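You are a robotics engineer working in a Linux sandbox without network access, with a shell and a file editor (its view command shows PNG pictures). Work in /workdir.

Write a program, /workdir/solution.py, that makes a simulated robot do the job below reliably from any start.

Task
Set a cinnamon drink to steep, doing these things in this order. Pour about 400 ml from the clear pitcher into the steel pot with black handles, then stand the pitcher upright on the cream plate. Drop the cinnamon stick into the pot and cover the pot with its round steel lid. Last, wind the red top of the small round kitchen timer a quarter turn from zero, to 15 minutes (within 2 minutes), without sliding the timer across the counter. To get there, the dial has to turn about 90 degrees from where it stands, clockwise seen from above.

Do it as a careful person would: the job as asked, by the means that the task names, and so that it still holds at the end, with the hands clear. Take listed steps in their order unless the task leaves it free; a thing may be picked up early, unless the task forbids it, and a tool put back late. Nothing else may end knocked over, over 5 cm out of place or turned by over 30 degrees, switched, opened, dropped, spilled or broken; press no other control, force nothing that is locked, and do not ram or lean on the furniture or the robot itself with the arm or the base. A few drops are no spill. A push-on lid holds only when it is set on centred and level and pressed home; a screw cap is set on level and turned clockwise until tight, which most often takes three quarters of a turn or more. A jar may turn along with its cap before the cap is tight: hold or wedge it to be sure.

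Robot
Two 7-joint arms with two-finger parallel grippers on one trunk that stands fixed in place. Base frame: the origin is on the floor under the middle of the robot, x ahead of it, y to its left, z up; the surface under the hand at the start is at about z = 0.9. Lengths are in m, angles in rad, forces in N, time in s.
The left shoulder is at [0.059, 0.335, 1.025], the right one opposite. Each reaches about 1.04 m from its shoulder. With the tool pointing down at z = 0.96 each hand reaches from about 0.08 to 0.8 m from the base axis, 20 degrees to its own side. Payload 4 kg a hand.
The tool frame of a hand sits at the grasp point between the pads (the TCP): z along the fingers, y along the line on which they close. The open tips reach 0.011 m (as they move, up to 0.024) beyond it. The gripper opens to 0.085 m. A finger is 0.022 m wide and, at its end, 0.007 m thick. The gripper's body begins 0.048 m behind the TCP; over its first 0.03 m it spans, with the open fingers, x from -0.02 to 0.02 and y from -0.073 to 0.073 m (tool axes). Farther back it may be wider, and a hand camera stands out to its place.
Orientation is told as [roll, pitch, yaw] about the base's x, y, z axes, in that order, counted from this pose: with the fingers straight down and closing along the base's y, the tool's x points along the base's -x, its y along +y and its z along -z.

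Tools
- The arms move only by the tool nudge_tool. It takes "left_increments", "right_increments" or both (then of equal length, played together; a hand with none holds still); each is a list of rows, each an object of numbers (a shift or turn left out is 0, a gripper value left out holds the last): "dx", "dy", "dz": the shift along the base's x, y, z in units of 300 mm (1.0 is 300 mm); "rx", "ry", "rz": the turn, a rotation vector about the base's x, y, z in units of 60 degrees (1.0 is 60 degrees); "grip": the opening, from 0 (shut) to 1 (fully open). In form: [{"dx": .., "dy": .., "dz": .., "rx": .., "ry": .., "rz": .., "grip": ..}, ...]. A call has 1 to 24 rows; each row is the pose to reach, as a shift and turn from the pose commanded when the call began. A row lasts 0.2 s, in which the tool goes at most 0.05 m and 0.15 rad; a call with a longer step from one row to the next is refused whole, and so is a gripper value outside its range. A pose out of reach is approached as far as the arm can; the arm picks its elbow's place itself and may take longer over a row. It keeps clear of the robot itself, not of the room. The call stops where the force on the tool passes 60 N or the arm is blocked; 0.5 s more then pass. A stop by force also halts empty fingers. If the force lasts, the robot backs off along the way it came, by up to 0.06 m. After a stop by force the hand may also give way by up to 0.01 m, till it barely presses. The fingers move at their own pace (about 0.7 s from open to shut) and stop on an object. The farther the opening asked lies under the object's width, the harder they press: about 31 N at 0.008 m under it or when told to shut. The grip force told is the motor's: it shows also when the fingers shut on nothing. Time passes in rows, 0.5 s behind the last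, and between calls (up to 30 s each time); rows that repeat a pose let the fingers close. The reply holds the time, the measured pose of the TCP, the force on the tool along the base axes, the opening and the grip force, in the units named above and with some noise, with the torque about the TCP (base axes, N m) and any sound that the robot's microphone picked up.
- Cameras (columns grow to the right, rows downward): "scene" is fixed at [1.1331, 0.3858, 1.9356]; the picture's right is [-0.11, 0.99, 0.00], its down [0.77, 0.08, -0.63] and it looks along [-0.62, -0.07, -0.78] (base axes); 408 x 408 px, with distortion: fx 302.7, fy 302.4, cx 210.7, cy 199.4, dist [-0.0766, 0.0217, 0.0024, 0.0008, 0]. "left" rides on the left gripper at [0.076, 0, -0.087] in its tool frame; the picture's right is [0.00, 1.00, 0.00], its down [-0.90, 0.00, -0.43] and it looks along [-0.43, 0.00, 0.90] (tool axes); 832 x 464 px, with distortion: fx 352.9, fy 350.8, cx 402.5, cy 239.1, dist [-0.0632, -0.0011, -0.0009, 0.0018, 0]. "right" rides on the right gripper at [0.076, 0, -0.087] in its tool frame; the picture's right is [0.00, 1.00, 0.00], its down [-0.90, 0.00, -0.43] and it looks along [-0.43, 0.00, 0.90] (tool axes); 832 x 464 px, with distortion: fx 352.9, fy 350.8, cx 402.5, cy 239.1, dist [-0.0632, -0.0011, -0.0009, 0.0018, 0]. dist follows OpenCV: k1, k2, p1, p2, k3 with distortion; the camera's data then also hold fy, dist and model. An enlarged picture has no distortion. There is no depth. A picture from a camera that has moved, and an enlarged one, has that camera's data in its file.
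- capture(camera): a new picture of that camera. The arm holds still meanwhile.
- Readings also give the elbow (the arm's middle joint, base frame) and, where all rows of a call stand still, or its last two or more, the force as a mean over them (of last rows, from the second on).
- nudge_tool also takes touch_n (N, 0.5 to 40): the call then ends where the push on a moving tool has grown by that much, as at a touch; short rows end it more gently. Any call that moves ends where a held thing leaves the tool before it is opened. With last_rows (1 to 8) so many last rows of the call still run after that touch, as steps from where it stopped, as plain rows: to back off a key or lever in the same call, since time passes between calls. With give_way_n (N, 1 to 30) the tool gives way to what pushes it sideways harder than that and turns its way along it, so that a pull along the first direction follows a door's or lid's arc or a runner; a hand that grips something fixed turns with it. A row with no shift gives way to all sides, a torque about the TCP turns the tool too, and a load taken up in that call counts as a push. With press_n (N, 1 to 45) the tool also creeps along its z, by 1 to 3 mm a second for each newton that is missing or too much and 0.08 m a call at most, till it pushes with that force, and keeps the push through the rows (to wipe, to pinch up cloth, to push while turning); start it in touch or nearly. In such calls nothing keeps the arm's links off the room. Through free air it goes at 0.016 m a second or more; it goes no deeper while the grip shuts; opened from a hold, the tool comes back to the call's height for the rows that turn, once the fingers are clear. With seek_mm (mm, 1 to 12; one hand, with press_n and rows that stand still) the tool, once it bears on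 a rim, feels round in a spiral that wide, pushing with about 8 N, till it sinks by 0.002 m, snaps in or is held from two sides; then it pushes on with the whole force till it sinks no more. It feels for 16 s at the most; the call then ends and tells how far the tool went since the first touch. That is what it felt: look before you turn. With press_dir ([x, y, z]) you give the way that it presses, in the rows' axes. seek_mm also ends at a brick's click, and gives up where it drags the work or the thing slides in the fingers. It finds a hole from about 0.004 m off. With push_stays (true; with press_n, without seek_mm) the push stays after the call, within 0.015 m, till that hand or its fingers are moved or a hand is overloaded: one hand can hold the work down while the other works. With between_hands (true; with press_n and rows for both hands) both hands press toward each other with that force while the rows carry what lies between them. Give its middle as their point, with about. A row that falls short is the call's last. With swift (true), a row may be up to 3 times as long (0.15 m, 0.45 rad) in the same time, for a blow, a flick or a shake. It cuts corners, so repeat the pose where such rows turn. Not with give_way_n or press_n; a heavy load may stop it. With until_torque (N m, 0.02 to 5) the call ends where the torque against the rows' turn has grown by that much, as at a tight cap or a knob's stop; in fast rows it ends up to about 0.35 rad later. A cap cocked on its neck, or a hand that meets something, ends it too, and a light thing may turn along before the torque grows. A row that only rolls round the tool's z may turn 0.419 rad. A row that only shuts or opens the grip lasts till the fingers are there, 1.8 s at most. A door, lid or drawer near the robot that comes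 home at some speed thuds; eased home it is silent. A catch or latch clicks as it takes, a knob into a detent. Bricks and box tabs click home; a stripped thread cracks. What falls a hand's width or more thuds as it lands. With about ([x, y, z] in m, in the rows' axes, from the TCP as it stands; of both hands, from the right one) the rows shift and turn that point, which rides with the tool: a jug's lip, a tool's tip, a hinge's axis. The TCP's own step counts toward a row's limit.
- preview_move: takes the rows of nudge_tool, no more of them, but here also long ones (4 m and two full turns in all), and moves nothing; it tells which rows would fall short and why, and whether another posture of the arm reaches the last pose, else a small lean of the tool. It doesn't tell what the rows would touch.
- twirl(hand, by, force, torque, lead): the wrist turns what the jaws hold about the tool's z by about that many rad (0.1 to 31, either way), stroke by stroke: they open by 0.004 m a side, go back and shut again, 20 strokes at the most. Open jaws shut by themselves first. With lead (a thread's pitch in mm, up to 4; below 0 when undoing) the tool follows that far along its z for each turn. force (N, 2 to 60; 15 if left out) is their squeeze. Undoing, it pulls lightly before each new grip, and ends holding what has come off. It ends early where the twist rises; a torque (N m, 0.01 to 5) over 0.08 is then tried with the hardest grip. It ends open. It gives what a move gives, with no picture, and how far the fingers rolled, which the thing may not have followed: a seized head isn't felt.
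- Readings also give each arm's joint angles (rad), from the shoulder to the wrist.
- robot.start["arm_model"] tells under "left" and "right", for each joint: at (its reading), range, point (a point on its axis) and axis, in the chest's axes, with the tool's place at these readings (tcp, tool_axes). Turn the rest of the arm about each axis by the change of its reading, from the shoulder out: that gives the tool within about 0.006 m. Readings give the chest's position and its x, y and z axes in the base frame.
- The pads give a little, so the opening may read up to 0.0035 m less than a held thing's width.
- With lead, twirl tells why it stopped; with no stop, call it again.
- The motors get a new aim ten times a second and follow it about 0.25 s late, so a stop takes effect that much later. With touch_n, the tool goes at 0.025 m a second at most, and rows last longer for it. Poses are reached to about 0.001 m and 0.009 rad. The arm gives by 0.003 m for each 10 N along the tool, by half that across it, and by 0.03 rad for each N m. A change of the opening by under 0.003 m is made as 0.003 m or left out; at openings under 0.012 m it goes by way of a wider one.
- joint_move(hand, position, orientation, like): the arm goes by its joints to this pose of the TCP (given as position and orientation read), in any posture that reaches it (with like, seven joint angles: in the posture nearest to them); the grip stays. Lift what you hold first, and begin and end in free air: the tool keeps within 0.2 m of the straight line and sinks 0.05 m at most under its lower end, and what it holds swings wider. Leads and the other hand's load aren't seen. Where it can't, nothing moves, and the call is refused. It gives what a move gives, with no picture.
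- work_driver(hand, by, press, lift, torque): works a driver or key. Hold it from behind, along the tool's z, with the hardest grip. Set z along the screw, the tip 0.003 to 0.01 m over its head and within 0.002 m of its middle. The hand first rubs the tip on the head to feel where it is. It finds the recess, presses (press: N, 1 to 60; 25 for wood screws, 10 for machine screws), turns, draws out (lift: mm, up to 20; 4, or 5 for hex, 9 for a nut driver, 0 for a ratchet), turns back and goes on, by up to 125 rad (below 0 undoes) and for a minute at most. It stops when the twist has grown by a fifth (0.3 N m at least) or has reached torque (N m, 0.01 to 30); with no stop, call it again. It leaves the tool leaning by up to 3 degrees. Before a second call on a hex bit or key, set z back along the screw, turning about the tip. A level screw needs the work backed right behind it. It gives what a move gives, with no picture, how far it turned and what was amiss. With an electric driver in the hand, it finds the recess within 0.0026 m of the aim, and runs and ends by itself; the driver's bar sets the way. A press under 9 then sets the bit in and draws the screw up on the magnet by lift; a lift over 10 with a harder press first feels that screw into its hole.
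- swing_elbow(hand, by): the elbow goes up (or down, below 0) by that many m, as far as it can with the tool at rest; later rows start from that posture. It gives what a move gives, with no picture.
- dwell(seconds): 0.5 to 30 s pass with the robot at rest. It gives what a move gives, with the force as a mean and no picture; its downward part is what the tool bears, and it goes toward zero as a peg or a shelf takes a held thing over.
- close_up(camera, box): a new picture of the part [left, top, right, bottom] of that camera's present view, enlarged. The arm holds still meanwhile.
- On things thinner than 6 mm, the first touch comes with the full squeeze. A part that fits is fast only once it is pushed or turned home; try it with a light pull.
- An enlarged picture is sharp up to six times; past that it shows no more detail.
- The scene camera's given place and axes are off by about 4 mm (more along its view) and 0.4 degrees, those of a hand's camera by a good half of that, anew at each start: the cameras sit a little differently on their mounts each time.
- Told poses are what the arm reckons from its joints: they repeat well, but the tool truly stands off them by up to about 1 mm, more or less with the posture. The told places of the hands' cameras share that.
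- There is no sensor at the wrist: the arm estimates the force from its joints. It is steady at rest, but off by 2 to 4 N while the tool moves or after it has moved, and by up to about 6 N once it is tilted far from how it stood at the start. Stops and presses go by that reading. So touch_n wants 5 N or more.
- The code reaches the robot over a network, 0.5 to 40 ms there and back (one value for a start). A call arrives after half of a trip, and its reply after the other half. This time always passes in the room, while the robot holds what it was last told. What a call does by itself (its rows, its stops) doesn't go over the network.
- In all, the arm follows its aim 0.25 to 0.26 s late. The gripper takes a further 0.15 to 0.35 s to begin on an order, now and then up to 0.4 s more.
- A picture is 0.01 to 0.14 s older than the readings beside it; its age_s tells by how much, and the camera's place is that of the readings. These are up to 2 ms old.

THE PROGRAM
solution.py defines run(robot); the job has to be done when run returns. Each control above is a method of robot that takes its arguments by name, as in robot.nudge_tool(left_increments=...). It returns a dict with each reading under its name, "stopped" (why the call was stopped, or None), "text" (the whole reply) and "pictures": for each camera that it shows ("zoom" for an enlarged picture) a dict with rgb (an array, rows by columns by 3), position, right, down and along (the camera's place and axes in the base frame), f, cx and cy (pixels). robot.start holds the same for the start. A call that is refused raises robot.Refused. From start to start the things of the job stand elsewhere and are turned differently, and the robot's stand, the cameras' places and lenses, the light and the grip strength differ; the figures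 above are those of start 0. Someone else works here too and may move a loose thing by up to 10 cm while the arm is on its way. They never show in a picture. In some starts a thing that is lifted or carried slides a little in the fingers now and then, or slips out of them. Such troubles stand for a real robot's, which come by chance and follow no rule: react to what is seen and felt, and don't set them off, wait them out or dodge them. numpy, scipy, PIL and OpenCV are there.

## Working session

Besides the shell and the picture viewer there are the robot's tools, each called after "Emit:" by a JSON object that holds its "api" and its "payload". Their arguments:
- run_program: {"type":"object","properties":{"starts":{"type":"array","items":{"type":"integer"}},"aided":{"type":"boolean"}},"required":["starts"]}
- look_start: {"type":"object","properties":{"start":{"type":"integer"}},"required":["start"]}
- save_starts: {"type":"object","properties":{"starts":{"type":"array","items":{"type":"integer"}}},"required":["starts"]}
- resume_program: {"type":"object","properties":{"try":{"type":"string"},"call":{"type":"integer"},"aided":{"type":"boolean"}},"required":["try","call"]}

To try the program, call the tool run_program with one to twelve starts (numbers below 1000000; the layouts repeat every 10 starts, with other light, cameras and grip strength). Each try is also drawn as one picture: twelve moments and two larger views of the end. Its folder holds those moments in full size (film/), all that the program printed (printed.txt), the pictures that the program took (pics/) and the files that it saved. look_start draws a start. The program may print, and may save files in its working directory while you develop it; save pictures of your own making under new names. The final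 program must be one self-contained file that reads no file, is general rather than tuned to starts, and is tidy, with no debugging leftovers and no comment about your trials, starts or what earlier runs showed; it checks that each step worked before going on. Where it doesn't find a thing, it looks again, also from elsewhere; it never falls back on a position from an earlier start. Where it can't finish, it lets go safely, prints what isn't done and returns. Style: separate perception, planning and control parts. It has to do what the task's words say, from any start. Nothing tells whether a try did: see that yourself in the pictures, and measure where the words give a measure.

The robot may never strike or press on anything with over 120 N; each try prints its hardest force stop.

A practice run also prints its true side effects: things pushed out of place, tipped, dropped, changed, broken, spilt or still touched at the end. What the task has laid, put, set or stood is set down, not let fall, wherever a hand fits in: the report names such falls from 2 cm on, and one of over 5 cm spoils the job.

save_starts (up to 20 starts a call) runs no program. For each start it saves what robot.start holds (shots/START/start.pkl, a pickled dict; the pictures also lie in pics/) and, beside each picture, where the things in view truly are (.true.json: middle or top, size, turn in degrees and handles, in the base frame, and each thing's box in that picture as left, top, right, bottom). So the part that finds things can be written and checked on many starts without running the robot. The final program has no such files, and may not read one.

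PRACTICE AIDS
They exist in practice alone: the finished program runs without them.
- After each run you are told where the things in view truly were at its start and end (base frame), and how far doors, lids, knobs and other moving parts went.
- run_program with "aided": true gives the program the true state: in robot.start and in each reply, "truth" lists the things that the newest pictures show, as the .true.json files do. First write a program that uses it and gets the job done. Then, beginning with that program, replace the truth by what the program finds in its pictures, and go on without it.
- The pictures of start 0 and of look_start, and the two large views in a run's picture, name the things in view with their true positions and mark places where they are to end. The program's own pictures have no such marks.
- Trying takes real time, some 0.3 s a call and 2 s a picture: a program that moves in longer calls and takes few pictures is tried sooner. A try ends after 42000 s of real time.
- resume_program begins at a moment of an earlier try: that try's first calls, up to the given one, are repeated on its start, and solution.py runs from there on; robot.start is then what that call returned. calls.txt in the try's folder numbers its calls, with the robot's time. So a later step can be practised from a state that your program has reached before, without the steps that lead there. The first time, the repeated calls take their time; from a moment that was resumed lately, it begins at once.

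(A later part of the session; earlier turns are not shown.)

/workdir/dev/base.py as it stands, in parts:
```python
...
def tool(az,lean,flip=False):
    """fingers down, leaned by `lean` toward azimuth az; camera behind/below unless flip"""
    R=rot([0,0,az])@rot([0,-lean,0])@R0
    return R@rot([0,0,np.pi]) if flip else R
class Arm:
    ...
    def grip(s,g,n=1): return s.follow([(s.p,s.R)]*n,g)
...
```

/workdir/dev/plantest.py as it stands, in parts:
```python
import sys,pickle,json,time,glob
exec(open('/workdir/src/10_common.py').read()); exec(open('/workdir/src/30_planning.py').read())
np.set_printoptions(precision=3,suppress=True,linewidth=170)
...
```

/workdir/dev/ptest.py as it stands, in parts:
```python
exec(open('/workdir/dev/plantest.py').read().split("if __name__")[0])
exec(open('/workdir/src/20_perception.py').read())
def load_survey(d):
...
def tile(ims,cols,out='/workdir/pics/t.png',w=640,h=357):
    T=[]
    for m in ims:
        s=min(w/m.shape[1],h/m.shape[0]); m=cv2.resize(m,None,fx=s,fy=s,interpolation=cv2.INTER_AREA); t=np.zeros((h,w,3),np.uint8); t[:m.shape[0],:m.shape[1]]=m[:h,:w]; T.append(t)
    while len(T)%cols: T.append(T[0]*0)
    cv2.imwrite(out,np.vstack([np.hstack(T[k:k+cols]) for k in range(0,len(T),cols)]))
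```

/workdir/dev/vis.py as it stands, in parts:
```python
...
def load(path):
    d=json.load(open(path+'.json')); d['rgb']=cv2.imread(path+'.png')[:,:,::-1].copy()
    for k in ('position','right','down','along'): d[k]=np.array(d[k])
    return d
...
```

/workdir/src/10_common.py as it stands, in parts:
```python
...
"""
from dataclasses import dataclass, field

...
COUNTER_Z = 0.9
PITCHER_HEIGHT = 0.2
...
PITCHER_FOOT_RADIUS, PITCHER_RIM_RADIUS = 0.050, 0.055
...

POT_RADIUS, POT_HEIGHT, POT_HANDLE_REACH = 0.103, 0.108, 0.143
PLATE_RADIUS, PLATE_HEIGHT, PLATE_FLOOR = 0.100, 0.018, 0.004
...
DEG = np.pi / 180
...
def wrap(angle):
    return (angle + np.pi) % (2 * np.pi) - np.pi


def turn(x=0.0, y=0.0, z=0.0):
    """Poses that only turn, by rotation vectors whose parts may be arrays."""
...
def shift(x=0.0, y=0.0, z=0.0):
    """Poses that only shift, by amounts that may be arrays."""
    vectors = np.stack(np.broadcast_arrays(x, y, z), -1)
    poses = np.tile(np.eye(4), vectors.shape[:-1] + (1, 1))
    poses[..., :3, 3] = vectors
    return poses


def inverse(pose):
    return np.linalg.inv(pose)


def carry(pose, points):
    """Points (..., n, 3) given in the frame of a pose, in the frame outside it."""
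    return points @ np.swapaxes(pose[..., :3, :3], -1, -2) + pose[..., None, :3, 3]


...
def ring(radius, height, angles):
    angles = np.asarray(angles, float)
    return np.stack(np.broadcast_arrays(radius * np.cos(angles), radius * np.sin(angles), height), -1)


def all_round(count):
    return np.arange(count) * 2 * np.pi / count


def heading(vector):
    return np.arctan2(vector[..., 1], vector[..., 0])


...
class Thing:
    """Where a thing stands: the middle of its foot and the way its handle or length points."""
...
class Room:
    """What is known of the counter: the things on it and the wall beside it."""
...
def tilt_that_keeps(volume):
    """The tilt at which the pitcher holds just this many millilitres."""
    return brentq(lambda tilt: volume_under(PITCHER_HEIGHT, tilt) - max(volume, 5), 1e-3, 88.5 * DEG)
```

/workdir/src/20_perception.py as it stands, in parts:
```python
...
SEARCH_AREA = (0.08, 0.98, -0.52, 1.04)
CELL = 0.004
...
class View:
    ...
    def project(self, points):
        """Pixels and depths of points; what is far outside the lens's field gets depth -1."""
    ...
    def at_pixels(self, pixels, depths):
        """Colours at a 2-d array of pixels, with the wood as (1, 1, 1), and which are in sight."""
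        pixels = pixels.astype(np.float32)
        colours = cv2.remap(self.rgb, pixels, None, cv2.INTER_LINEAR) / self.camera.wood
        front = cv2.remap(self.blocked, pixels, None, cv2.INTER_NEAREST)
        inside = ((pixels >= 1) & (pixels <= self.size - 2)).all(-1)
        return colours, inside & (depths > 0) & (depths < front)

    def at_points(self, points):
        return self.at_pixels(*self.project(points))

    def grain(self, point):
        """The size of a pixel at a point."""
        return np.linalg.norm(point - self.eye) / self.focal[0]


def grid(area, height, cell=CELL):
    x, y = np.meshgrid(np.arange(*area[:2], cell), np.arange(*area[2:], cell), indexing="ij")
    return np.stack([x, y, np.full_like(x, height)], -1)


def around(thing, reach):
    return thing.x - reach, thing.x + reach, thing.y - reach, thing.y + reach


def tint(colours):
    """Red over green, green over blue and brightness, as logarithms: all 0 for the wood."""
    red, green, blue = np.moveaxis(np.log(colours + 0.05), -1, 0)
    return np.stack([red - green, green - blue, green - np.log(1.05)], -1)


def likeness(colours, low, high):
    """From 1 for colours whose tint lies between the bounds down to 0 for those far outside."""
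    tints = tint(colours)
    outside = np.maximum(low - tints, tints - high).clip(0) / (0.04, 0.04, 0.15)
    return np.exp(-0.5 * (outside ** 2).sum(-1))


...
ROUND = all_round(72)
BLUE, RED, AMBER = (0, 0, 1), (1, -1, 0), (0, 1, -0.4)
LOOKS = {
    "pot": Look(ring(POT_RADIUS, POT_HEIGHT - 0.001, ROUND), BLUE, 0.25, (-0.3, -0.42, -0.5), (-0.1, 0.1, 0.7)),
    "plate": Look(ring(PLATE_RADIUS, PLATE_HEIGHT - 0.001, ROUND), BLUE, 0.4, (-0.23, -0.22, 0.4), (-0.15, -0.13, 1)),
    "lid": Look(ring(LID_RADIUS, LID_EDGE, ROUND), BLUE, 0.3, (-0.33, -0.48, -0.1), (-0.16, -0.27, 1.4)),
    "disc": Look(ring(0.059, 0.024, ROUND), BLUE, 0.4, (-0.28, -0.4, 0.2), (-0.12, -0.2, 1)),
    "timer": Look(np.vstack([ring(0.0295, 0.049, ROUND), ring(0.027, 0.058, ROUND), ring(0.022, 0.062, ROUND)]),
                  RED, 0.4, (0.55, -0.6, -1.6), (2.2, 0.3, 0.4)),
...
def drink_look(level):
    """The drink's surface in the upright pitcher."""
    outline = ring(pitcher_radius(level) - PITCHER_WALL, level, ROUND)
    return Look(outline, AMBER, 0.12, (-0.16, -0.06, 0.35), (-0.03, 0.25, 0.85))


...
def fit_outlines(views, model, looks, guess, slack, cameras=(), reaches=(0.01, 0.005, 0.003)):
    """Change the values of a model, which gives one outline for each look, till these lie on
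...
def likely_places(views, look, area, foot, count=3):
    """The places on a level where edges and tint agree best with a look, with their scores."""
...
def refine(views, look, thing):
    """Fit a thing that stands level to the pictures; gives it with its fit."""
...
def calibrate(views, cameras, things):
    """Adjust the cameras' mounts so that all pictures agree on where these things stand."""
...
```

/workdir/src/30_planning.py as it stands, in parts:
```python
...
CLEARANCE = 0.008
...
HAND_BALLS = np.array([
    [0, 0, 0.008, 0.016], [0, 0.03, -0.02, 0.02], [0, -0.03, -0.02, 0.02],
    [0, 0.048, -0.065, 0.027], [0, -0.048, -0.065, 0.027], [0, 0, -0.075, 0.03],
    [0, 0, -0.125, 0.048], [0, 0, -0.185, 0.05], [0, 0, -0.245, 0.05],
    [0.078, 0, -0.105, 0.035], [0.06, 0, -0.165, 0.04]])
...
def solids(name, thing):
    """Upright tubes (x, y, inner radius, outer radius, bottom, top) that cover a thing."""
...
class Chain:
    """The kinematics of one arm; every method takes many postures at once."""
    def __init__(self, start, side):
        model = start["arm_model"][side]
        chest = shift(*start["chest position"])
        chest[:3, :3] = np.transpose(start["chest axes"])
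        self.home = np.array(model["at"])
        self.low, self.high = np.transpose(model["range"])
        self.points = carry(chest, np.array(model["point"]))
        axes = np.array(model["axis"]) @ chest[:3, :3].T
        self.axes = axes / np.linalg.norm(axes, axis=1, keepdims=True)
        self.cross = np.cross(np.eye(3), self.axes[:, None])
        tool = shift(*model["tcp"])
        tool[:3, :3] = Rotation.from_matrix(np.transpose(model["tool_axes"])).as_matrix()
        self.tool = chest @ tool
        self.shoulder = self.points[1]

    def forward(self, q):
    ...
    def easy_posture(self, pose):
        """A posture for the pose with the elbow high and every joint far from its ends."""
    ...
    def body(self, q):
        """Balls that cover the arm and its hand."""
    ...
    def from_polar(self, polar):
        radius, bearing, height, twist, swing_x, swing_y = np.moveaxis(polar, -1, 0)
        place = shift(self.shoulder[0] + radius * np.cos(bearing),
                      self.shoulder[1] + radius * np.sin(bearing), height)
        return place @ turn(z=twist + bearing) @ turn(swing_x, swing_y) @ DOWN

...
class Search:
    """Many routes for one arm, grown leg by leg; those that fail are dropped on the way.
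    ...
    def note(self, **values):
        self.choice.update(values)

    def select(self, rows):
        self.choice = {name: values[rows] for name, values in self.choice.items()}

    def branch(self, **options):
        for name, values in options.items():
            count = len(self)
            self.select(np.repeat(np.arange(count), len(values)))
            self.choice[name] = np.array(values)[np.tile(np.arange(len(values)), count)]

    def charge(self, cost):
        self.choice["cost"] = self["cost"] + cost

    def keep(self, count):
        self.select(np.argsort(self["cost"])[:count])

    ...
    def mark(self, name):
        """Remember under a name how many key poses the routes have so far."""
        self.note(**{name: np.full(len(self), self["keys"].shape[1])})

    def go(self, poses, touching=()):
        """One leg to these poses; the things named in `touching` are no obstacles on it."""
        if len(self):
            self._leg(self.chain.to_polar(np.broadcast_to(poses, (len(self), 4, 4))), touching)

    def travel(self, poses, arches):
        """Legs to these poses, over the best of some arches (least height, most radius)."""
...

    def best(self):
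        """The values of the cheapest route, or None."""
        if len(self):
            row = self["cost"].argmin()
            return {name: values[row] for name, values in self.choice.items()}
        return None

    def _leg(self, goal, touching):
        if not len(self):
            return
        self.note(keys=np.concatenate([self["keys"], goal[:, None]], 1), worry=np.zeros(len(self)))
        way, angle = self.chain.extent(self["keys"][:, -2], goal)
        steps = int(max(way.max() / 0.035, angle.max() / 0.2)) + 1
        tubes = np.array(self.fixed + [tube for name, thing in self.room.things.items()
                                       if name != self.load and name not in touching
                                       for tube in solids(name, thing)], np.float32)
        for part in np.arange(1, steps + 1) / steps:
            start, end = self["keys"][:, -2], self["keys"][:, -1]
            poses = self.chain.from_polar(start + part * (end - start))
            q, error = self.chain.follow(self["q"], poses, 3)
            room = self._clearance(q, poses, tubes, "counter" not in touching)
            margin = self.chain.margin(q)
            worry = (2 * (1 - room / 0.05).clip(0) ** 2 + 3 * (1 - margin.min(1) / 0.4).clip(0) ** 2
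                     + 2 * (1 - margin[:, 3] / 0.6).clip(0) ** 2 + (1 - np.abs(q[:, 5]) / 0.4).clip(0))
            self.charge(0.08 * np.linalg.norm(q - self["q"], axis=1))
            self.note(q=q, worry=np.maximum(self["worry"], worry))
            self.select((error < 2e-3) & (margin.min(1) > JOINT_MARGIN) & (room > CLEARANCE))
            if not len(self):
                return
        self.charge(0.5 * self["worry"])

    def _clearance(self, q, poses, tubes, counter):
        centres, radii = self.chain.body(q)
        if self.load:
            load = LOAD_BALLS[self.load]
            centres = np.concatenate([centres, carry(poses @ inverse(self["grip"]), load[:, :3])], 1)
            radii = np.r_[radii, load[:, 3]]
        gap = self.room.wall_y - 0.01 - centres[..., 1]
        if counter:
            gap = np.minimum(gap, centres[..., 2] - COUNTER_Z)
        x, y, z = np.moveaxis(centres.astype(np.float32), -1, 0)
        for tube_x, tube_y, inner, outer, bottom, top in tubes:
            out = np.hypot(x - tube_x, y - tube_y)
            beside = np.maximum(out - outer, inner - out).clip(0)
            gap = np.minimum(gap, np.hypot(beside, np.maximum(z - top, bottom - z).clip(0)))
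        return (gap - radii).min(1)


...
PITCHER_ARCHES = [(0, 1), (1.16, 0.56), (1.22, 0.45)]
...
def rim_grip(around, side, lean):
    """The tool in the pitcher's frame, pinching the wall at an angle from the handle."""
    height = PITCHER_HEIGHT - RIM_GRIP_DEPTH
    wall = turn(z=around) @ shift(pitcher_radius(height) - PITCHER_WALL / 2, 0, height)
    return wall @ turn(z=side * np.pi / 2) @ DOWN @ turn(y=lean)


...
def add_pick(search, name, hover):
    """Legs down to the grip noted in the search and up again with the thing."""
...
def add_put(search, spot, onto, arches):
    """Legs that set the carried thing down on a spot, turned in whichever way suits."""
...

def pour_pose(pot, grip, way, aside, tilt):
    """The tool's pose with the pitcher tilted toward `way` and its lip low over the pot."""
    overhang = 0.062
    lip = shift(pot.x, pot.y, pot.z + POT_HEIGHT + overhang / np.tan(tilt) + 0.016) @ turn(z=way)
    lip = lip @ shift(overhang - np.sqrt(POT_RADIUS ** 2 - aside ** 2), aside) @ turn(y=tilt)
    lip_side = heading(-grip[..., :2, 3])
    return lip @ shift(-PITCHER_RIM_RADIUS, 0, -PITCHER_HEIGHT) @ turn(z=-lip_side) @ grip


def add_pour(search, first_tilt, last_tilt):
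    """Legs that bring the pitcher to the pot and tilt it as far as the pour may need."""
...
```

```bash
cd /workdir; cat > /tmp/t.py <<'E'
exec(open('/workdir/dev/ptest.py').read())
ims=[]
def crop(v,outs,pad=25):
    px=np.vstack([v.project(o)[0] for o in outs]); lo=np.maximum(px.min(0)-pad,0).astype(int); hi=np.minimum(px.max(0)+pad,v.size).astype(int)
    if (hi-lo).min()<40: return None
    s=min(480/(hi-lo)[0],400/(hi-lo)[1]); m=cv2.resize(v.rgb[lo[1]:hi[1],lo[0]:hi[0],::-1].clip(0,255).astype(np.uint8),None,fx=s,fy=s,interpolation=cv2.INTER_CUBIC)
    for p in px[::2]: cv2.circle(m,tuple((((p-lo+.5)*s-.5)*16).astype(int)),14,(0,255,0),-1,cv2.LINE_AA,4)
    return m
for d in ['runs/014_start9','runs/014_start16']:
    views,cams,T=load_survey(d); print(d)
    th={n:refine(views,LOOKS[n],likely_places(views,LOOKS[n],SEARCH_AREA,0.9)[0][1])[0] for n in('plate','lid','disc','timer','stick')}
    calibrate(views,list(cams.values()),th)
    for lv in np.arange(0.1,0.15,0.005): print(round(lv,3),round(likely_places(views,drink_look(lv),around(T['pitcher'],0.15),0.9)[0][0],2),end='; ')
    t=T['pitcher']
    g=fit_outlines(views,lambda v:[carry(shift(v[0],v[1],.9),drink_look(v[2]).outline)],[drink_look(.12)],[t.x,t.y,.12],[.02,.02,.02]); print(g)
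    P=shift(*g.values[:2],.9)
    outs=[carry(P,drink_look(g.values[2]).outline),carry(P,ring(.055,.2,ROUND)),carry(P,ring(.05,0,ROUND))]
    c=[crop(v,outs) for v in views if v.at_points(outs[0][None])[1].mean()>0.8]; ims+=c[:4]
    outs=[carry(T['pot'].pose,ring(.1056,.106,ROUND))]
    c=[crop(v,outs) for v in views if v.at_points(outs[0][None])[1].mean()>0.6]; ims+=c[:2]
tile(ims,4,w=480,h=400)
E
python3 /tmp/t.py
```

```text
runs/014_start9
0.1 0.42; 0.105 0.46; 0.11 0.54; 0.115 0.64; 0.12 0.65; 0.125 0.56; 0.13 0.43; 0.135 0.35; 0.14 0.28; 0.145 0.23; Fit(values=array([0.414, 0.371, 0.119]), sight=np.float64(6.046875), support=np.float64(0.58656330749354))
runs/014_start16
0.1 0.45; 0.105 0.51; 0.11 0.58; 0.115 0.66; 0.12 0.68; 0.125 0.61; 0.13 0.49; 0.135 0.42; 0.14 0.35; 0.145 0.32; Fit(values=array([0.368, 0.113, 0.119]), sight=np.float64(8.21875), support=np.float64(0.5950570342205324))
```

View /workdir/pics/t.png

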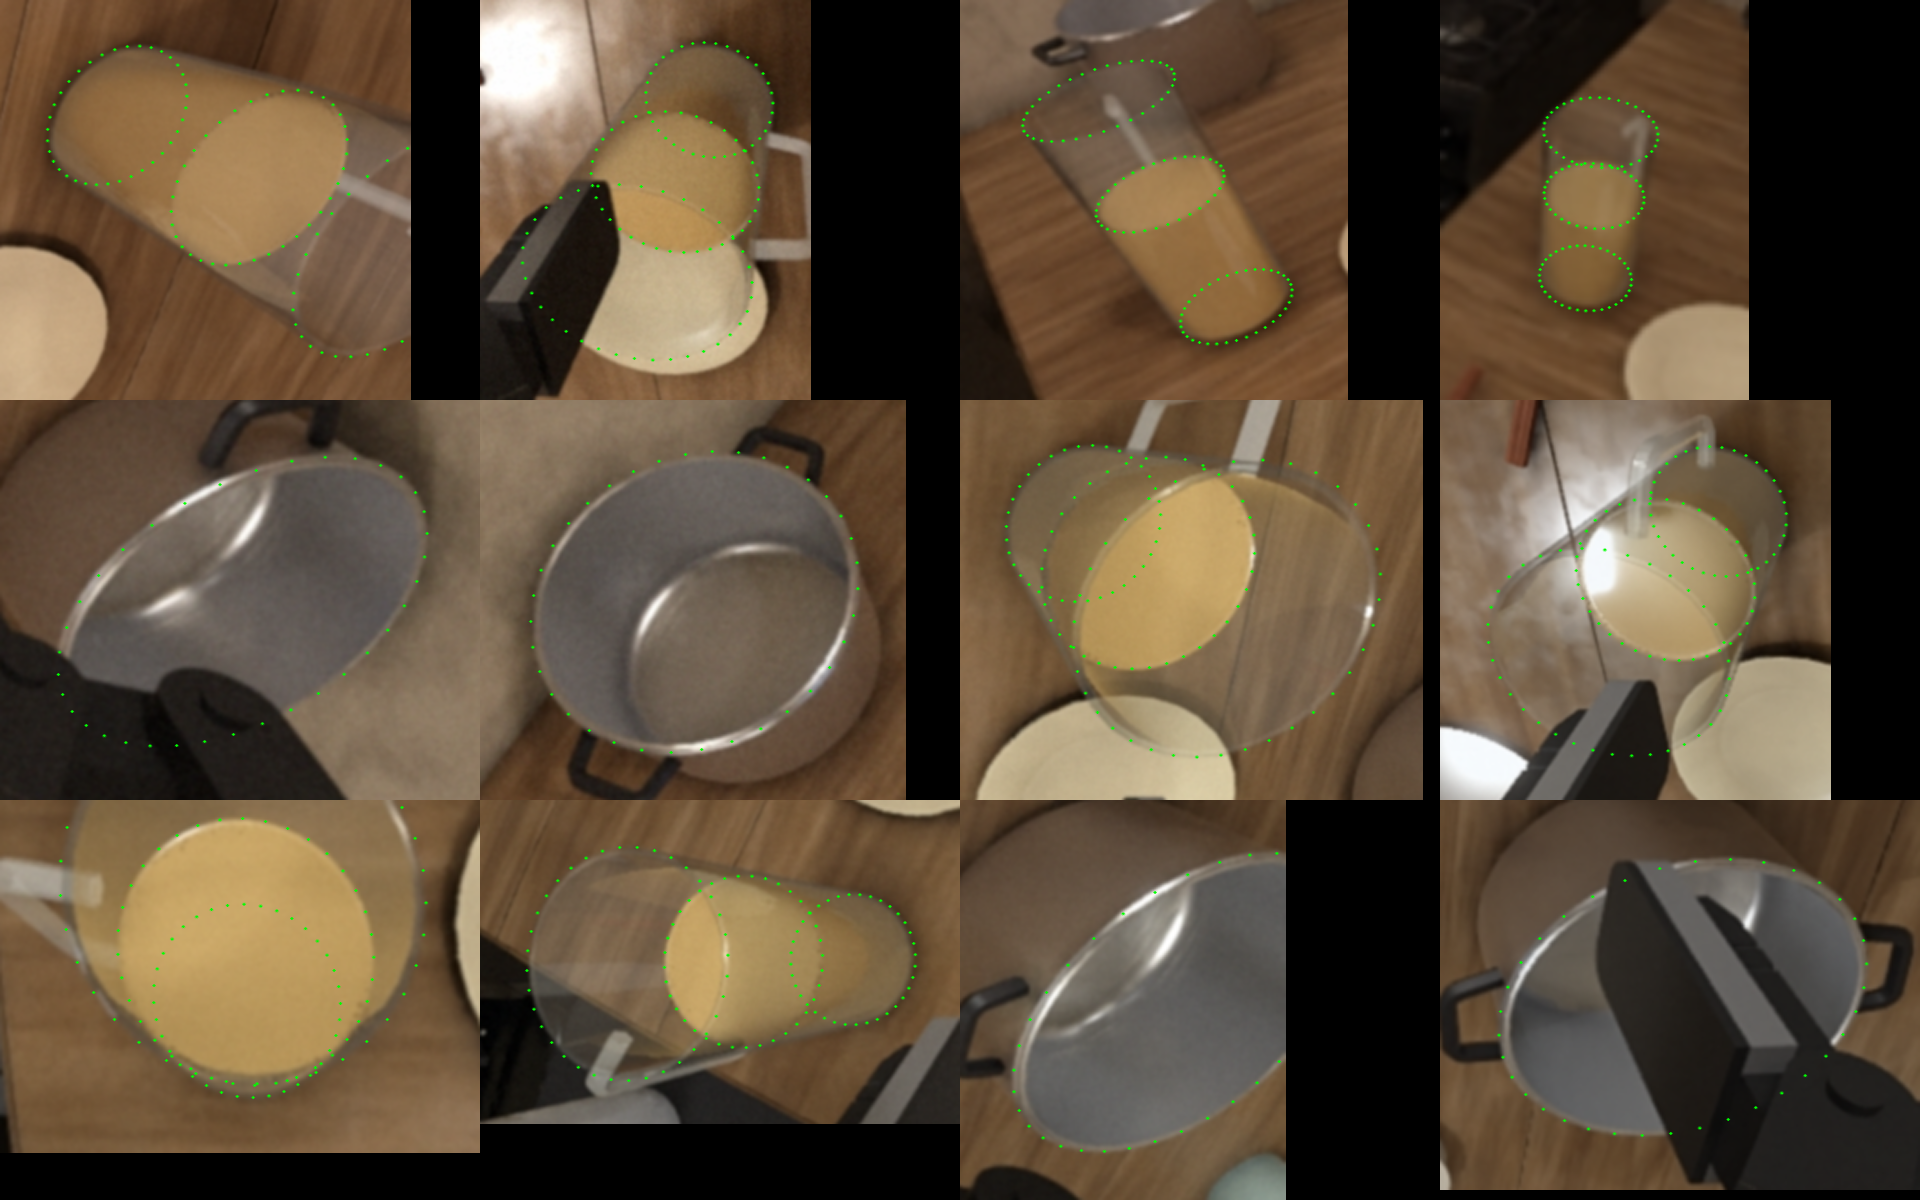

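```bash
cd /workdir; python3 - <<'E'
s=open('src/10_common.py').read()
s=s.replace("POT_RADIUS, POT_HEIGHT, POT_HANDLE_REACH = 0.103, 0.108, 0.143","POT_RADIUS, POT_HEIGHT = 0.1055, 0.108")
open('src/10_common.py','w').write(s)
s=open('src/20_perception.py').read()
s=s.replace("POT_HEIGHT - 0.001, ROUND","POT_HEIGHT - 0.002, ROUND")
s=s.replace("[ring(0.0295, 0.049, ROUND), ring(0.027, 0.058, ROUND), ring(0.022, 0.062, ROUND)]","[ring(0.030, 0.0495, ROUND), ring(0.0278, 0.058, ROUND), ring(0.0225, 0.062, ROUND)]")
s+='''def find(views, look, area, foot=COUNTER_Z):
    """The thing with this look in an area, or None if the pictures don't show it for sure."""
    for score, thing in likely_places(views, look, area, foot):
        if score > 0.15:
            thing, fit = refine(views, look, thing)
            if fit.sight > 0.3 and fit.support > 0.45:
                return thing
    return None


def find_pitcher(views, area, foot=COUNTER_Z):
    """The upright pitcher and the level of its drink, or None."""
    levels = np.arange(0.05, 0.19, 0.01)
    places = [likely_places(views, drink_look(level), area, foot, 1)[0] for level in levels]
    best = np.argmax([score for score, _ in places])

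    def model(values):
        return [carry(shift(values[0], values[1], foot), drink_look(values[2]).outline)]

    fit = fit_outlines(views, model, [drink_look(levels[best])], [*places[best][1].xy, levels[best]], [0.02] * 3)
    if places[best][0] < 0.15 or fit.support < 0.35:
        return None
    return Thing(*fit.values[:2], foot), fit.values[2]


# --- Handles and surroundings ---------------------------------------------------------

def polyline(corners, count=24):
    places = np.linspace(0, len(corners) - 1, count)
    return np.transpose([np.interp(places, np.arange(len(corners)), axis) for axis in np.transpose(corners)])


POT_HANDLE = polyline([(0.11, -0.03, 0.09), (0.137, -0.025, 0.093), (0.137, 0.025, 0.093), (0.11, 0.03, 0.09)])
HANDLES = {
    "pitcher": (polyline([(0.06, 0, 0.169), (0.084, 0, 0.163), (0.085, 0, 0.11), (0.08, 0, 0.057),
                          (0.057, 0, 0.05)]), BLUE),
    "pot": (np.vstack([POT_HANDLE, -POT_HANDLE * (1, 1, -1)]), (-1, 0, 0)),
}


def handle_yaw(views, name, thing):
    """The yaw at which a thing's handle lies best on thin streaks of its colour."""
    line, mix = HANDLES[name]
    yaws = all_round(120)
    points = carry(shift(thing.x, thing.y, thing.z) @ turn(z=yaws), line)
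    total, sight = np.zeros(len(yaws)), np.zeros(len(yaws))
    for view in views:
        width = int(0.01 / view.grain(points.mean((0, 1)))) * 2 + 3
        streaks = cv2.morphologyEx((view.rgb / view.camera.wood @ mix).astype(np.float32),
                                   cv2.MORPH_TOPHAT, np.ones((width, width)))
        pixels, depths = view.project(points)
        seen = view.at_pixels(pixels, depths)[1]
        total += (seen * cv2.remap(streaks, pixels.astype(np.float32), None, cv2.INTER_LINEAR).clip(0, 0.5)).sum(1)
        sight += seen.sum(1)
    return yaws[(total / (sight + 0.5 * len(line))).argmax()]


def colour_map(views, points, low, high):
    """How well the pictures agree, on average, that these points have such a tint."""
    alike, sight = 0.0, 0.0
    for view in views:
        colours, seen = view.at_points(points)
        alike, sight = alike + seen * likeness(colours, low, high), sight + seen
    return alike / np.maximum(sight, 1)


def wood_map(views):
    return colour_map(views, grid(SEARCH_AREA, COUNTER_Z), (-0.07, -0.08, -0.9), (0.1, 0.15, 0.6))


def find_wall(wood):
    """Where the counter's wood ends on the robot's left."""
    points = grid(SEARCH_AREA, COUNTER_Z)
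    share, ys = wood[points[:, 0, 0] > 0.3].mean(0), points[0, :, 1]
    drop = np.convolve(share, [-1] * 5 + [0] + [1] * 5, "same") * (ys > 0.5)
    return ys[drop.argmax()]


def find_crock(views):
    """The pale green utensil crock, if there is one near."""
    layers = [colour_map(views, grid(SEARCH_AREA, COUNTER_Z + height), (-0.6, -0.45, -0.7), (-0.35, -0.2, 0.9))
              for height in (0.02, 0.07, 0.12)]
    score = cv2.GaussianBlur(np.mean(layers, 0), (0, 0), 0.025 / CELL)
    best = np.unravel_index(score.argmax(), score.shape)
    return Thing(*grid(SEARCH_AREA, 0)[best][:2]) if score[best] > 0.3 else None


'''
open('src/20_perception.py','w').write(s)
E
cat > /tmp/t.py <<'E'
exec(open('/workdir/dev/ptest.py').read())
ims=[];rooms={}
for d in sorted(glob.glob('runs/014*'))[:12]:
    views,cams,T=load_survey(d); t0=time.time()
    th={n:refine(views,LOOKS[n],likely_places(views,LOOKS[n],SEARCH_AREA,0.9)[0][1])[0] for n in('plate','lid','disc','timer','stick')}
    calibrate(views,list(cams.values()),th)
    th={n:find(views,L,SEARCH_AREA) for n,L in LOOKS.items()}
    th['pitcher'],lv=find_pitcher(views,SEARCH_AREA)
    for n in('pot','pitcher'): th[n].yaw=handle_yaw(views,n,th[n])
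    W=wood_map(views); wall=find_wall(W); th['crock']=find_crock(views)
    print(d[9:],*[((th[n].xy-T[n].xy)*1000).round(1) for n in('pot','plate','timer','stick')],'lv %.1f'%(lv*1000),'yaw %.0f %.0f %.0f'%(wrap(2*(th['pot'].yaw-T['pot'].yaw))/2/DEG,wrap(th['pitcher'].yaw-T['pitcher'].yaw)/DEG,wrap(2*(th['stick'].yaw-T['stick'].yaw))/2/DEG),'wall %.3f'%wall,th['crock'] and th['crock'].xy,'t %.1f'%(time.time()-t0))
    rooms[int(d.split('start')[1])]=dict(things={n:(t.x,t.y,t.z,t.yaw) for n,t in th.items() if t},wall=wall)
    ims.append(cv2.cvtColor((W[::-1,::-1]*255).astype(np.uint8),cv2.COLOR_GRAY2BGR))
pickle.dump(rooms,open('dev/rooms.pkl','wb'))
tile(ims,4,w=390,h=225)
E
python3 /tmp/t.py
```

```text
start1 [-2.  -0.9] [-1.2  0.1] [-0.8 -0.9] [-1.1 -1. ] lv 119.4 yaw 0 -2 0 wall 0.920 [0.78  0.784] t 7.0
start10 [-1.6  1. ] [-0.7  1.9] [0.  0.5] [-0.5  1.6] lv 119.1 yaw 1 -2 0 wall 0.920 [0.84 0.78] t 7.3
start12 [-2.4  1.7] [-0.3  1.8] [ 0.4 -0.1] [-1.6  0.8] lv 119.4 yaw 1 0 1 wall 0.924 [0.78  0.788] t 6.5
start16 [-1.  -0.8] [-0.6 -0.1] [0.3 0.2] [ 0.3 -0.1] lv 119.6 yaw 1 0 1 wall 0.916 [0.824 0.78 ] t 6.3
start17 [-1.5 -1.2] [-0.7 -0.6] [-0.6 -0.5] [-0.8 -0.4] lv 119.5 yaw 0 -7 0 wall 0.968 [0.828 0.832] t 6.5
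start18 [-1. -1.] [-0.1 -0.3] [ 0.3 -0.5] [ 0.2 -0.1] lv 119.3 yaw -1 1 1 wall 0.916 [0.832 0.776] t 6.5
start2 [-1.2 -1.9] [-0.9 -0.7] [-0.5 -0.7] [-0.9 -0.4] lv 119.4 yaw 1 0 0 wall 0.920 [0.784 0.784] t 6.5
start4 [-0.6 -0.7] [0.  0.1] [ 0.3 -0.1] [-0.2  0.3] lv 119.5 yaw -0 3 1 wall 0.968 [0.872 0.824] t 6.6
start5 [-0.6 -0.5] [-0.8 -0.1] [-1.   0.6] [-0.8  0.3] lv 119.1 yaw 1 -1 0 wall 0.920 [0.884 0.784] t 6.6
start6 [ 0.3 -0.8] [ 0.5 -0.4] [ 0.7 -0.3] [ 0.7 -0.5] lv 119.2 yaw 1 3 1 wall 0.920 [0.836 0.776] t 6.6
start8 [-0.5 -0.2] [0.2 1.2] [-0.1  1.3] [-0.1  1.5] lv 119.4 yaw 2 1 0 wall 0.920 [0.832 0.776] t 6.6
start9 [-1.5 -2.1] [-0.9  0.1] [-0.3 -0.3] [-0.4  0.2] lv 118.9 yaw 1 0 0 wall 0.968 [0.832 0.824] t 7.0
```

View /workdir/pics/t.png

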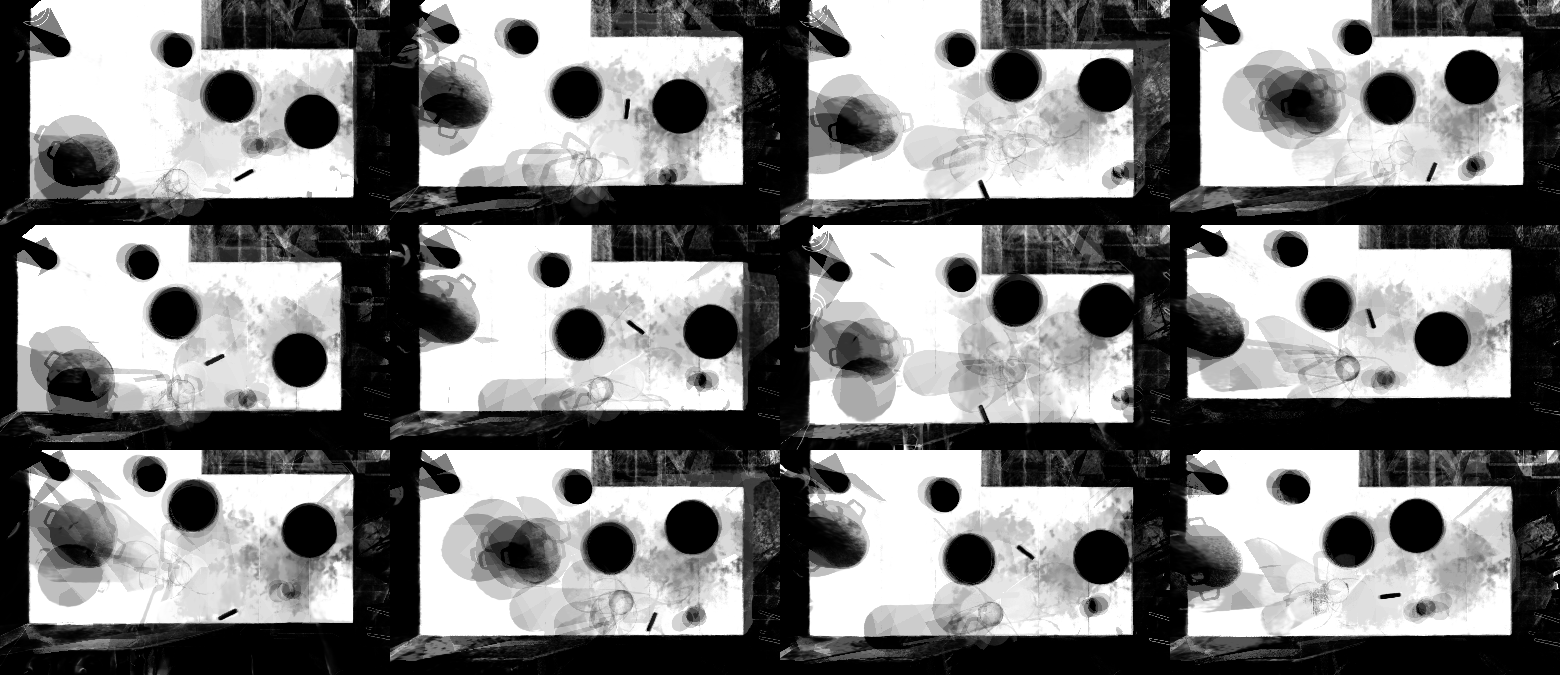

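```bash
cd /workdir; python3 - <<'E'
s=open('src/30_planning.py').read()
s=s.replace('''    def best(self):
''','''    def require(self, add):
        """Keep the routes that `add` can go on from, at the cost of its cheapest way."""
        ahead = copy.copy(self)
        ahead.choice = {**self.choice, "source": np.arange(len(self))}
        add(ahead)
        cost = np.full(len(self), np.inf)
        np.minimum.at(cost, ahead["source"], ahead["cost"])
        self.note(cost=cost)
        self.select(np.isfinite(cost))

    def best(self):
''')
open('src/30_planning.py','w').write(s)
s=open('src/10_common.py').read()
s=s.replace("from dataclasses","import copy\nfrom dataclasses")
open('src/10_common.py','w').write(s)
E
cat > dev/rooms.py <<'E'
exec(open('/workdir/dev/plantest.py').read().split("if __name__")[0])
ROOMS=pickle.load(open('/workdir/dev/rooms.pkl','rb'))
st=pickle.load(open('/workdir/shots/0/start.pkl','rb')); CL,CR=Chain(st,'left'),Chain(st,'right')
def view(C,r,b,z,tw,lean): return C.from_polar(np.array([r,b*DEG,z,tw*DEG,-lean*DEG*np.sin(tw*DEG),-lean*DEG*np.cos(tw*DEG)]))
PR=view(CR,0.37,-5,1.28,52,0)@turn(y=60*DEG); qR=CR.easy_posture(PR); c,r=CR.body(qR[None]); OTHER=np.c_[c[0],r]
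PL=view(CL,0.42,0,1.27,0,20); qL=CL.easy_posture(PL)
def room(s): return Room({n:Thing(*v) for n,v in ROOMS[s]['things'].items()},ROOMS[s]['wall'])
E
cat > /tmp/t.py <<'E'
exec(open('/workdir/dev/rooms.py').read())
for s in [10,1,2,4,5,6,17,8,9]:
  for leans in [(0,),(-12*DEG,12*DEG)]:
    R=room(s); t0=time.time()
    S=Search(CL,qL,PL,R,OTHER)
    S.branch(around=np.r_[-130:-39:15,40:131:15]*DEG,side=(-1,1),lean=leans)
    S.note(grip=rim_grip(S['around'],S['side'],S['lean'])); add_pick(S,'pitcher',0.07); n1=len(S); c1=S['cost'].min()
    p=R.things['plate']; S.require(lambda a:add_put(a,(p.x,p.y,0.904),'plate',PITCHER_ARCHES)); n2=len(S); c2=S['cost'].min() if n2 else 0
    S.keep(8); t1=time.time()
    if n2: add_pour(S,tilt_that_keeps(875)-12*DEG,tilt_that_keeps(475)+5*DEG)
    b=S.best()
    print(s,len(leans),n1,n2,len(S),'cost %.2f %.2f'%(c1,c2),b and ('%.2f'%b['cost'],(np.r_[b['around'],b['lean'],b['way']]/DEG).round(),b['side'],b['aside'],b['entry'],b['q']),'t %.1f %.1f'%(t1-t0,time.time()-t1))
E
python3 /tmp/t.py
```

```text
10 1 24 24 0 cost 0.48 1.08 None t 1.5 3.6
10 2 52 52 9 cost 0.50 0.99 ('3.95', array([-100.,   12.,  135.]), np.int64(1), np.float64(0.025), array([-0.04,  0.14,  0.  ]), array([-0.877,  0.717,  0.249,  1.277, -1.457,  1.59 ,  0.479])) t 2.6 3.8
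1 1 28 28 308 cost 0.50 1.20 ('3.70', array([ 40.,   0., 165.]), np.int64(1), np.float64(0.0), array([-0.12,  0.  ,  0.  ]), array([-1.018,  0.384,  0.456,  1.899, -1.41 ,  1.61 ,  0.709])) t 1.7 5.4
1 2 55 55 314 cost 0.54 1.06 ('3.59', array([ 70.,  12., 120.]), np.int64(1), np.float64(0.0), array([-0.04,  0.14,  0.  ]), array([ 1.103, -0.989,  1.736,  1.607, -0.354,  1.328,  0.159])) t 2.6 5.2
2 1 28 28 67 cost 0.48 2.82 ('5.76', array([115.,   0., 150.]), np.int64(1), np.float64(0.0), array([-0.04,  0.14,  0.  ]), array([-0.899,  0.538,  0.253,  1.607, -1.419,  1.557,  0.573])) t 1.6 4.0
2 2 56 56 92 cost 0.49 0.99 ('3.66', array([115.,  12., 150.]), np.int64(1), np.float64(0.0), array([-0.12,  0.  ,  0.  ]), array([-0.831,  0.416,  0.303,  1.831, -1.552,  1.367,  0.685])) t 2.2 5.9
4 1 26 26 0 cost 0.46 1.38 None t 1.6 2.0
4 2 52 52 11 cost 0.47 0.97 ('3.52', array([-115.,   12.,  150.]), np.int64(1), np.float64(0.0), array([-0.04,  0.14,  0.  ]), array([-1.066,  0.831,  0.052,  1.034, -1.402,  1.355,  0.307])) t 2.4 2.3
5 1 28 0 0 cost 0.47 0.00 None t 1.4 0.0
5 2 56 42 102 cost 0.48 1.24 ('3.88', array([ 40.,  12., 315.]), np.int64(-1), np.float64(0.0), array([-0.04, -0.14,  0.  ]), array([-0.091,  0.983,  0.481,  0.767,  0.897,  1.684, -0.205])) t 2.1 2.6
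6 1 26 26 103 cost 0.46 1.11 ('3.83', array([ 55.,   0., 150.]), np.int64(1), np.float64(0.0), array([-0.04,  0.14,  0.  ]), array([-0.646,  0.346, -0.038,  1.923, -1.632,  1.06 ,  0.658])) t 1.7 3.9
6 2 53 53 82 cost 0.47 0.94 ('3.73', array([ 70.,  12., 135.]), np.int64(1), np.float64(0.0), array([-0.04,  0.14,  0.  ]), array([-0.572,  0.323,  0.051,  1.966, -1.632,  1.126,  0.734])) t 2.4 4.2
17 1 24 24 222 cost 0.48 1.11 ('3.63', array([-115.,    0.,  165.]), np.int64(1), np.float64(0.0), array([-0.12,  0.  ,  0.  ]), array([-1.022,  0.423,  0.375,  1.824, -1.446,  1.546,  0.66 ])) t 1.5 5.1
17 2 52 52 277 cost 0.51 1.00 ('3.51', array([-100.,   12.,  150.]), np.int64(1), np.float64(0.0), array([-0.12,  0.  ,  0.  ]), array([-0.962,  0.41 ,  0.464,  1.867, -1.431,  1.617,  0.754])) t 2.5 5.7
8 1 28 28 0 cost 0.47 0.99 None t 1.5 2.5
8 2 56 56 0 cost 0.49 0.96 None t 2.6 2.7
9 1 28 28 0 cost 0.47 1.10 None t 1.7 1.7
9 2 56 56 6 cost 0.49 0.96 ('4.15', array([-115.,   12.,  150.]), np.int64(1), np.float64(0.0), array([-0.04,  0.14,  0.  ]), array([-1.126,  0.831,  0.005,  1.034, -1.361,  1.372,  0.312])) t 2.4 2.2
```

```bash
cd /workdir; python3 - <<'E'
s=open('src/30_planning.py').read()
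a=s.index("def pour_pose")
s=s[:a]+'''def pour_pose(pot, grip, way, aside, higher, tilt):
    """The tool's pose with the pitcher tilted toward `way` and its lip low over the pot."""
    overhang = 0.06
    height = pot.z + POT_HEIGHT + (overhang + higher) / np.tan(tilt) + 0.017
    lip = shift(pot.x, pot.y, height) @ turn(z=way)
    lip = lip @ shift(overhang - np.sqrt(POT_RADIUS ** 2 - aside ** 2), aside) @ turn(y=tilt)
    lip_side = heading(-grip[..., :2, 3])
    return lip @ shift(-PITCHER_RIM_RADIUS, 0, -PITCHER_HEIGHT) @ turn(z=-lip_side) @ grip


def add_pour(search, first_tilt, last_tilt):
    """Legs that bring the pitcher to the pot and tilt it as far as the pour may need."""
    def pose(tilt):
        return pour_pose(search.room.things["pot"], search["grip"], search["way"], search["aside"],
                         search["higher"], tilt)

    if not len(search):
        return
    search.branch(way=all_round(24), aside=(-0.03, 0.0, 0.03), higher=(0.0, 0.025))
    search.charge(20 * np.abs(search["aside"]) + 30 * search["higher"])
    for tilt in (first_tilt, last_tilt):
        search.rule_out(pose(tilt))
    search.branch(entry=[(-0.1, 0, 0), (-0.03, 0.13, 0), (-0.03, -0.13, 0), (0.05, 0, 0.045)])
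    facing = turn(z=search["way"])
    search.note(gate=facing @ shift(*search["entry"].T) @ inverse(facing) @ pose(first_tilt))
    search.rule_out(search["gate"])
    search.travel(search["gate"], PITCHER_ARCHES)
    search.go(pose(first_tilt))
    search.mark("at_pot")
    for tilt in np.linspace(first_tilt, last_tilt, 4)[1:]:
        search.go(pose(tilt))


'''
s=s.replace('''    def go(self, poses, touching=()):''','''    def rule_out(self, poses):
        """Drop the routes for which these poses are plainly too far or not free."""
        wrist = carry(poses, np.array([[0, 0, -self.chain.hand_length]]))[:, 0]
        room = self._clearance(carry(poses, HAND_BALLS[:, :3]), HAND_BALLS[:, 3], poses, ())
        self.select((np.linalg.norm(wrist - self.chain.shoulder, axis=1) < self.chain.span) & (room > CLEARANCE))

    def go(self, poses, touching=()):''')
s=s.replace('''        tubes = np.array(self.fixed + [tube for name, thing in self.room.things.items()
                                       if name != self.load and name not in touching
                                       for tube in solids(name, thing)], np.float32)
''','')
s=s.replace('room = self._clearance(q, poses, tubes, "counter" not in touching)','room = self._clearance(*self.chain.body(q), poses, touching)')
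s=s.replace('''    def _clearance(self, q, poses, tubes, counter):
        centres, radii = self.chain.body(q)
''','''    def _clearance(self, centres, radii, poses, touching):
        tubes = self.fixed + [tube for name, thing in self.room.things.items()
                              if name != self.load and name not in touching for tube in solids(name, thing)]
''')
s=s.replace('        if counter:\n','        if "counter" not in touching:\n')
s=s.replace("in tubes:\n            out","in np.array(tubes, np.float32):\n            out")
s=s.replace("        self.shoulder = self.points[1]\n","""        self.shoulder, elbow, wrist = self.points[1::2]
        self.span = np.linalg.norm(elbow - self.shoulder) + np.linalg.norm(wrist - elbow)
        self.hand_length = np.linalg.norm(self.tool[:3, 3] - wrist)
""")
s=s.replace("return (gap - radii).min(1)","return (gap - radii).min(1, initial=np.inf)")
open('src/30_planning.py','w').write(s)
E
cat > /tmp/t.py <<'E'
exec(open('/workdir/dev/rooms.py').read())
for s in [10,4,5,8,9]:
  for leans in [(0,),(12*DEG,),(24*DEG,)]:
    R=room(s); t0=time.time()
    S=Search(CL,qL,PL,R,OTHER)
    S.branch(around=np.r_[-130:-39:15,40:131:15]*DEG,side=(-1,1),lean=leans)
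    S.note(grip=rim_grip(S['around'],S['side'],S['lean'])); add_pick(S,'pitcher',0.07); n1=len(S); c1=S['cost'].min()
    t1=time.time()
    add_pour(S,tilt_that_keeps(875)-10*DEG,tilt_that_keeps(475)+5*DEG)
    b=S.best()
    print(s,n1,len(S),b and ('%.2f'%b['cost'],(np.r_[b['around'],b['lean'],b['way']]/DEG).round(),int(b['side']),float(b['aside']),float(b['higher']),b['entry'],b['q']),'t %.1f %.1f'%(t1-t0,time.time()-t1))
E
python3 /tmp/t.py
```

```text
10 24 24 ('3.31', array([-115.,    0.,  150.]), 1, 0.0, 0.025, array([-0.03,  0.13,  0.  ]), array([-0.947,  0.79 ,  0.088,  1.087, -1.388,  1.475,  0.289])) t 0.1 1.0
10 25 116 ('2.52', array([-100.,   12.,  135.]), 1, 0.0, 0.025, array([-0.03,  0.13,  0.  ]), array([-0.882,  0.764,  0.226,  1.156, -1.459,  1.577,  0.402])) t 0.1 1.3
10 25 331 ('2.31', array([-70.,  24., 120.]), 1, 0.0, 0.025, array([-0.1,  0. ,  0. ]), array([-0.906,  0.742,  0.203,  1.215, -1.437,  1.623,  0.508])) t 0.1 2.4
4 26 2 ('7.89', array([ 55.,   0., 165.]), 1, 0.03, 0.0, array([-0.03,  0.13,  0.  ]), array([-1.103,  0.787, -0.047,  1.117, -1.357,  1.253,  0.271])) t 0.1 0.3
4 26 75 ('2.24', array([-115.,   12.,  150.]), 1, 0.0, 0.025, array([-0.03,  0.13,  0.  ]), array([-1.05 ,  0.825,  0.081,  1.022, -1.417,  1.368,  0.29 ])) t 0.1 0.7
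4 22 224 ('2.23', array([-115.,   24.,  135.]), 1, 0.0, 0.025, array([-0.03,  0.13,  0.  ]), array([-0.985,  0.802,  0.244,  1.1  , -1.525,  1.493,  0.411])) t 0.1 1.1
5 28 378 ('2.34', array([-115.,    0.,  150.]), 1, 0.0, 0.025, array([-0.03,  0.13,  0.  ]), array([-0.94 ,  0.747, -0.136,  1.183, -1.297,  1.259,  0.293])) t 0.1 4.2
5 28 762 ('2.24', array([-115.,   12.,  120.]), 1, 0.0, 0.025, array([-0.1,  0. ,  0. ]), array([-0.956,  0.853, -0.174,  0.981, -1.168,  1.568,  0.318])) t 0.1 3.6
5 23 1088 ('2.25', array([115.,  24., 120.]), 1, 0.0, 0.025, array([-0.1,  0. ,  0. ]), array([-0.736,  0.695,  0.281,  1.316, -1.514,  1.543,  0.53 ])) t 0.1 4.1
8 28 0 None t 0.1 0.1
8 28 0 None t 0.1 0.2
8 27 19 ('4.23', array([ 85.,  24., 135.]), 1, 0.03, 0.025, array([-0.03,  0.13,  0.  ]), array([-0.766,  0.707,  0.412,  1.322, -1.64 ,  1.462,  0.496])) t 0.1 0.4
9 28 0 None t 0.1 0.3
9 28 42 ('2.94', array([-100.,   12.,  150.]), 1, 0.03, 0.025, array([-0.03,  0.13,  0.  ]), array([-1.11 ,  0.749,  0.054,  1.174, -1.398,  1.39 ,  0.375])) t 0.1 0.5
9 27 185 ('2.31', array([115.,  24., 135.]), 1, 0.0, 0.025, array([-0.03,  0.13,  0.  ]), array([-0.924,  0.822,  0.468,  1.106, -1.651,  1.634,  0.419])) t 0.1 1.1
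```

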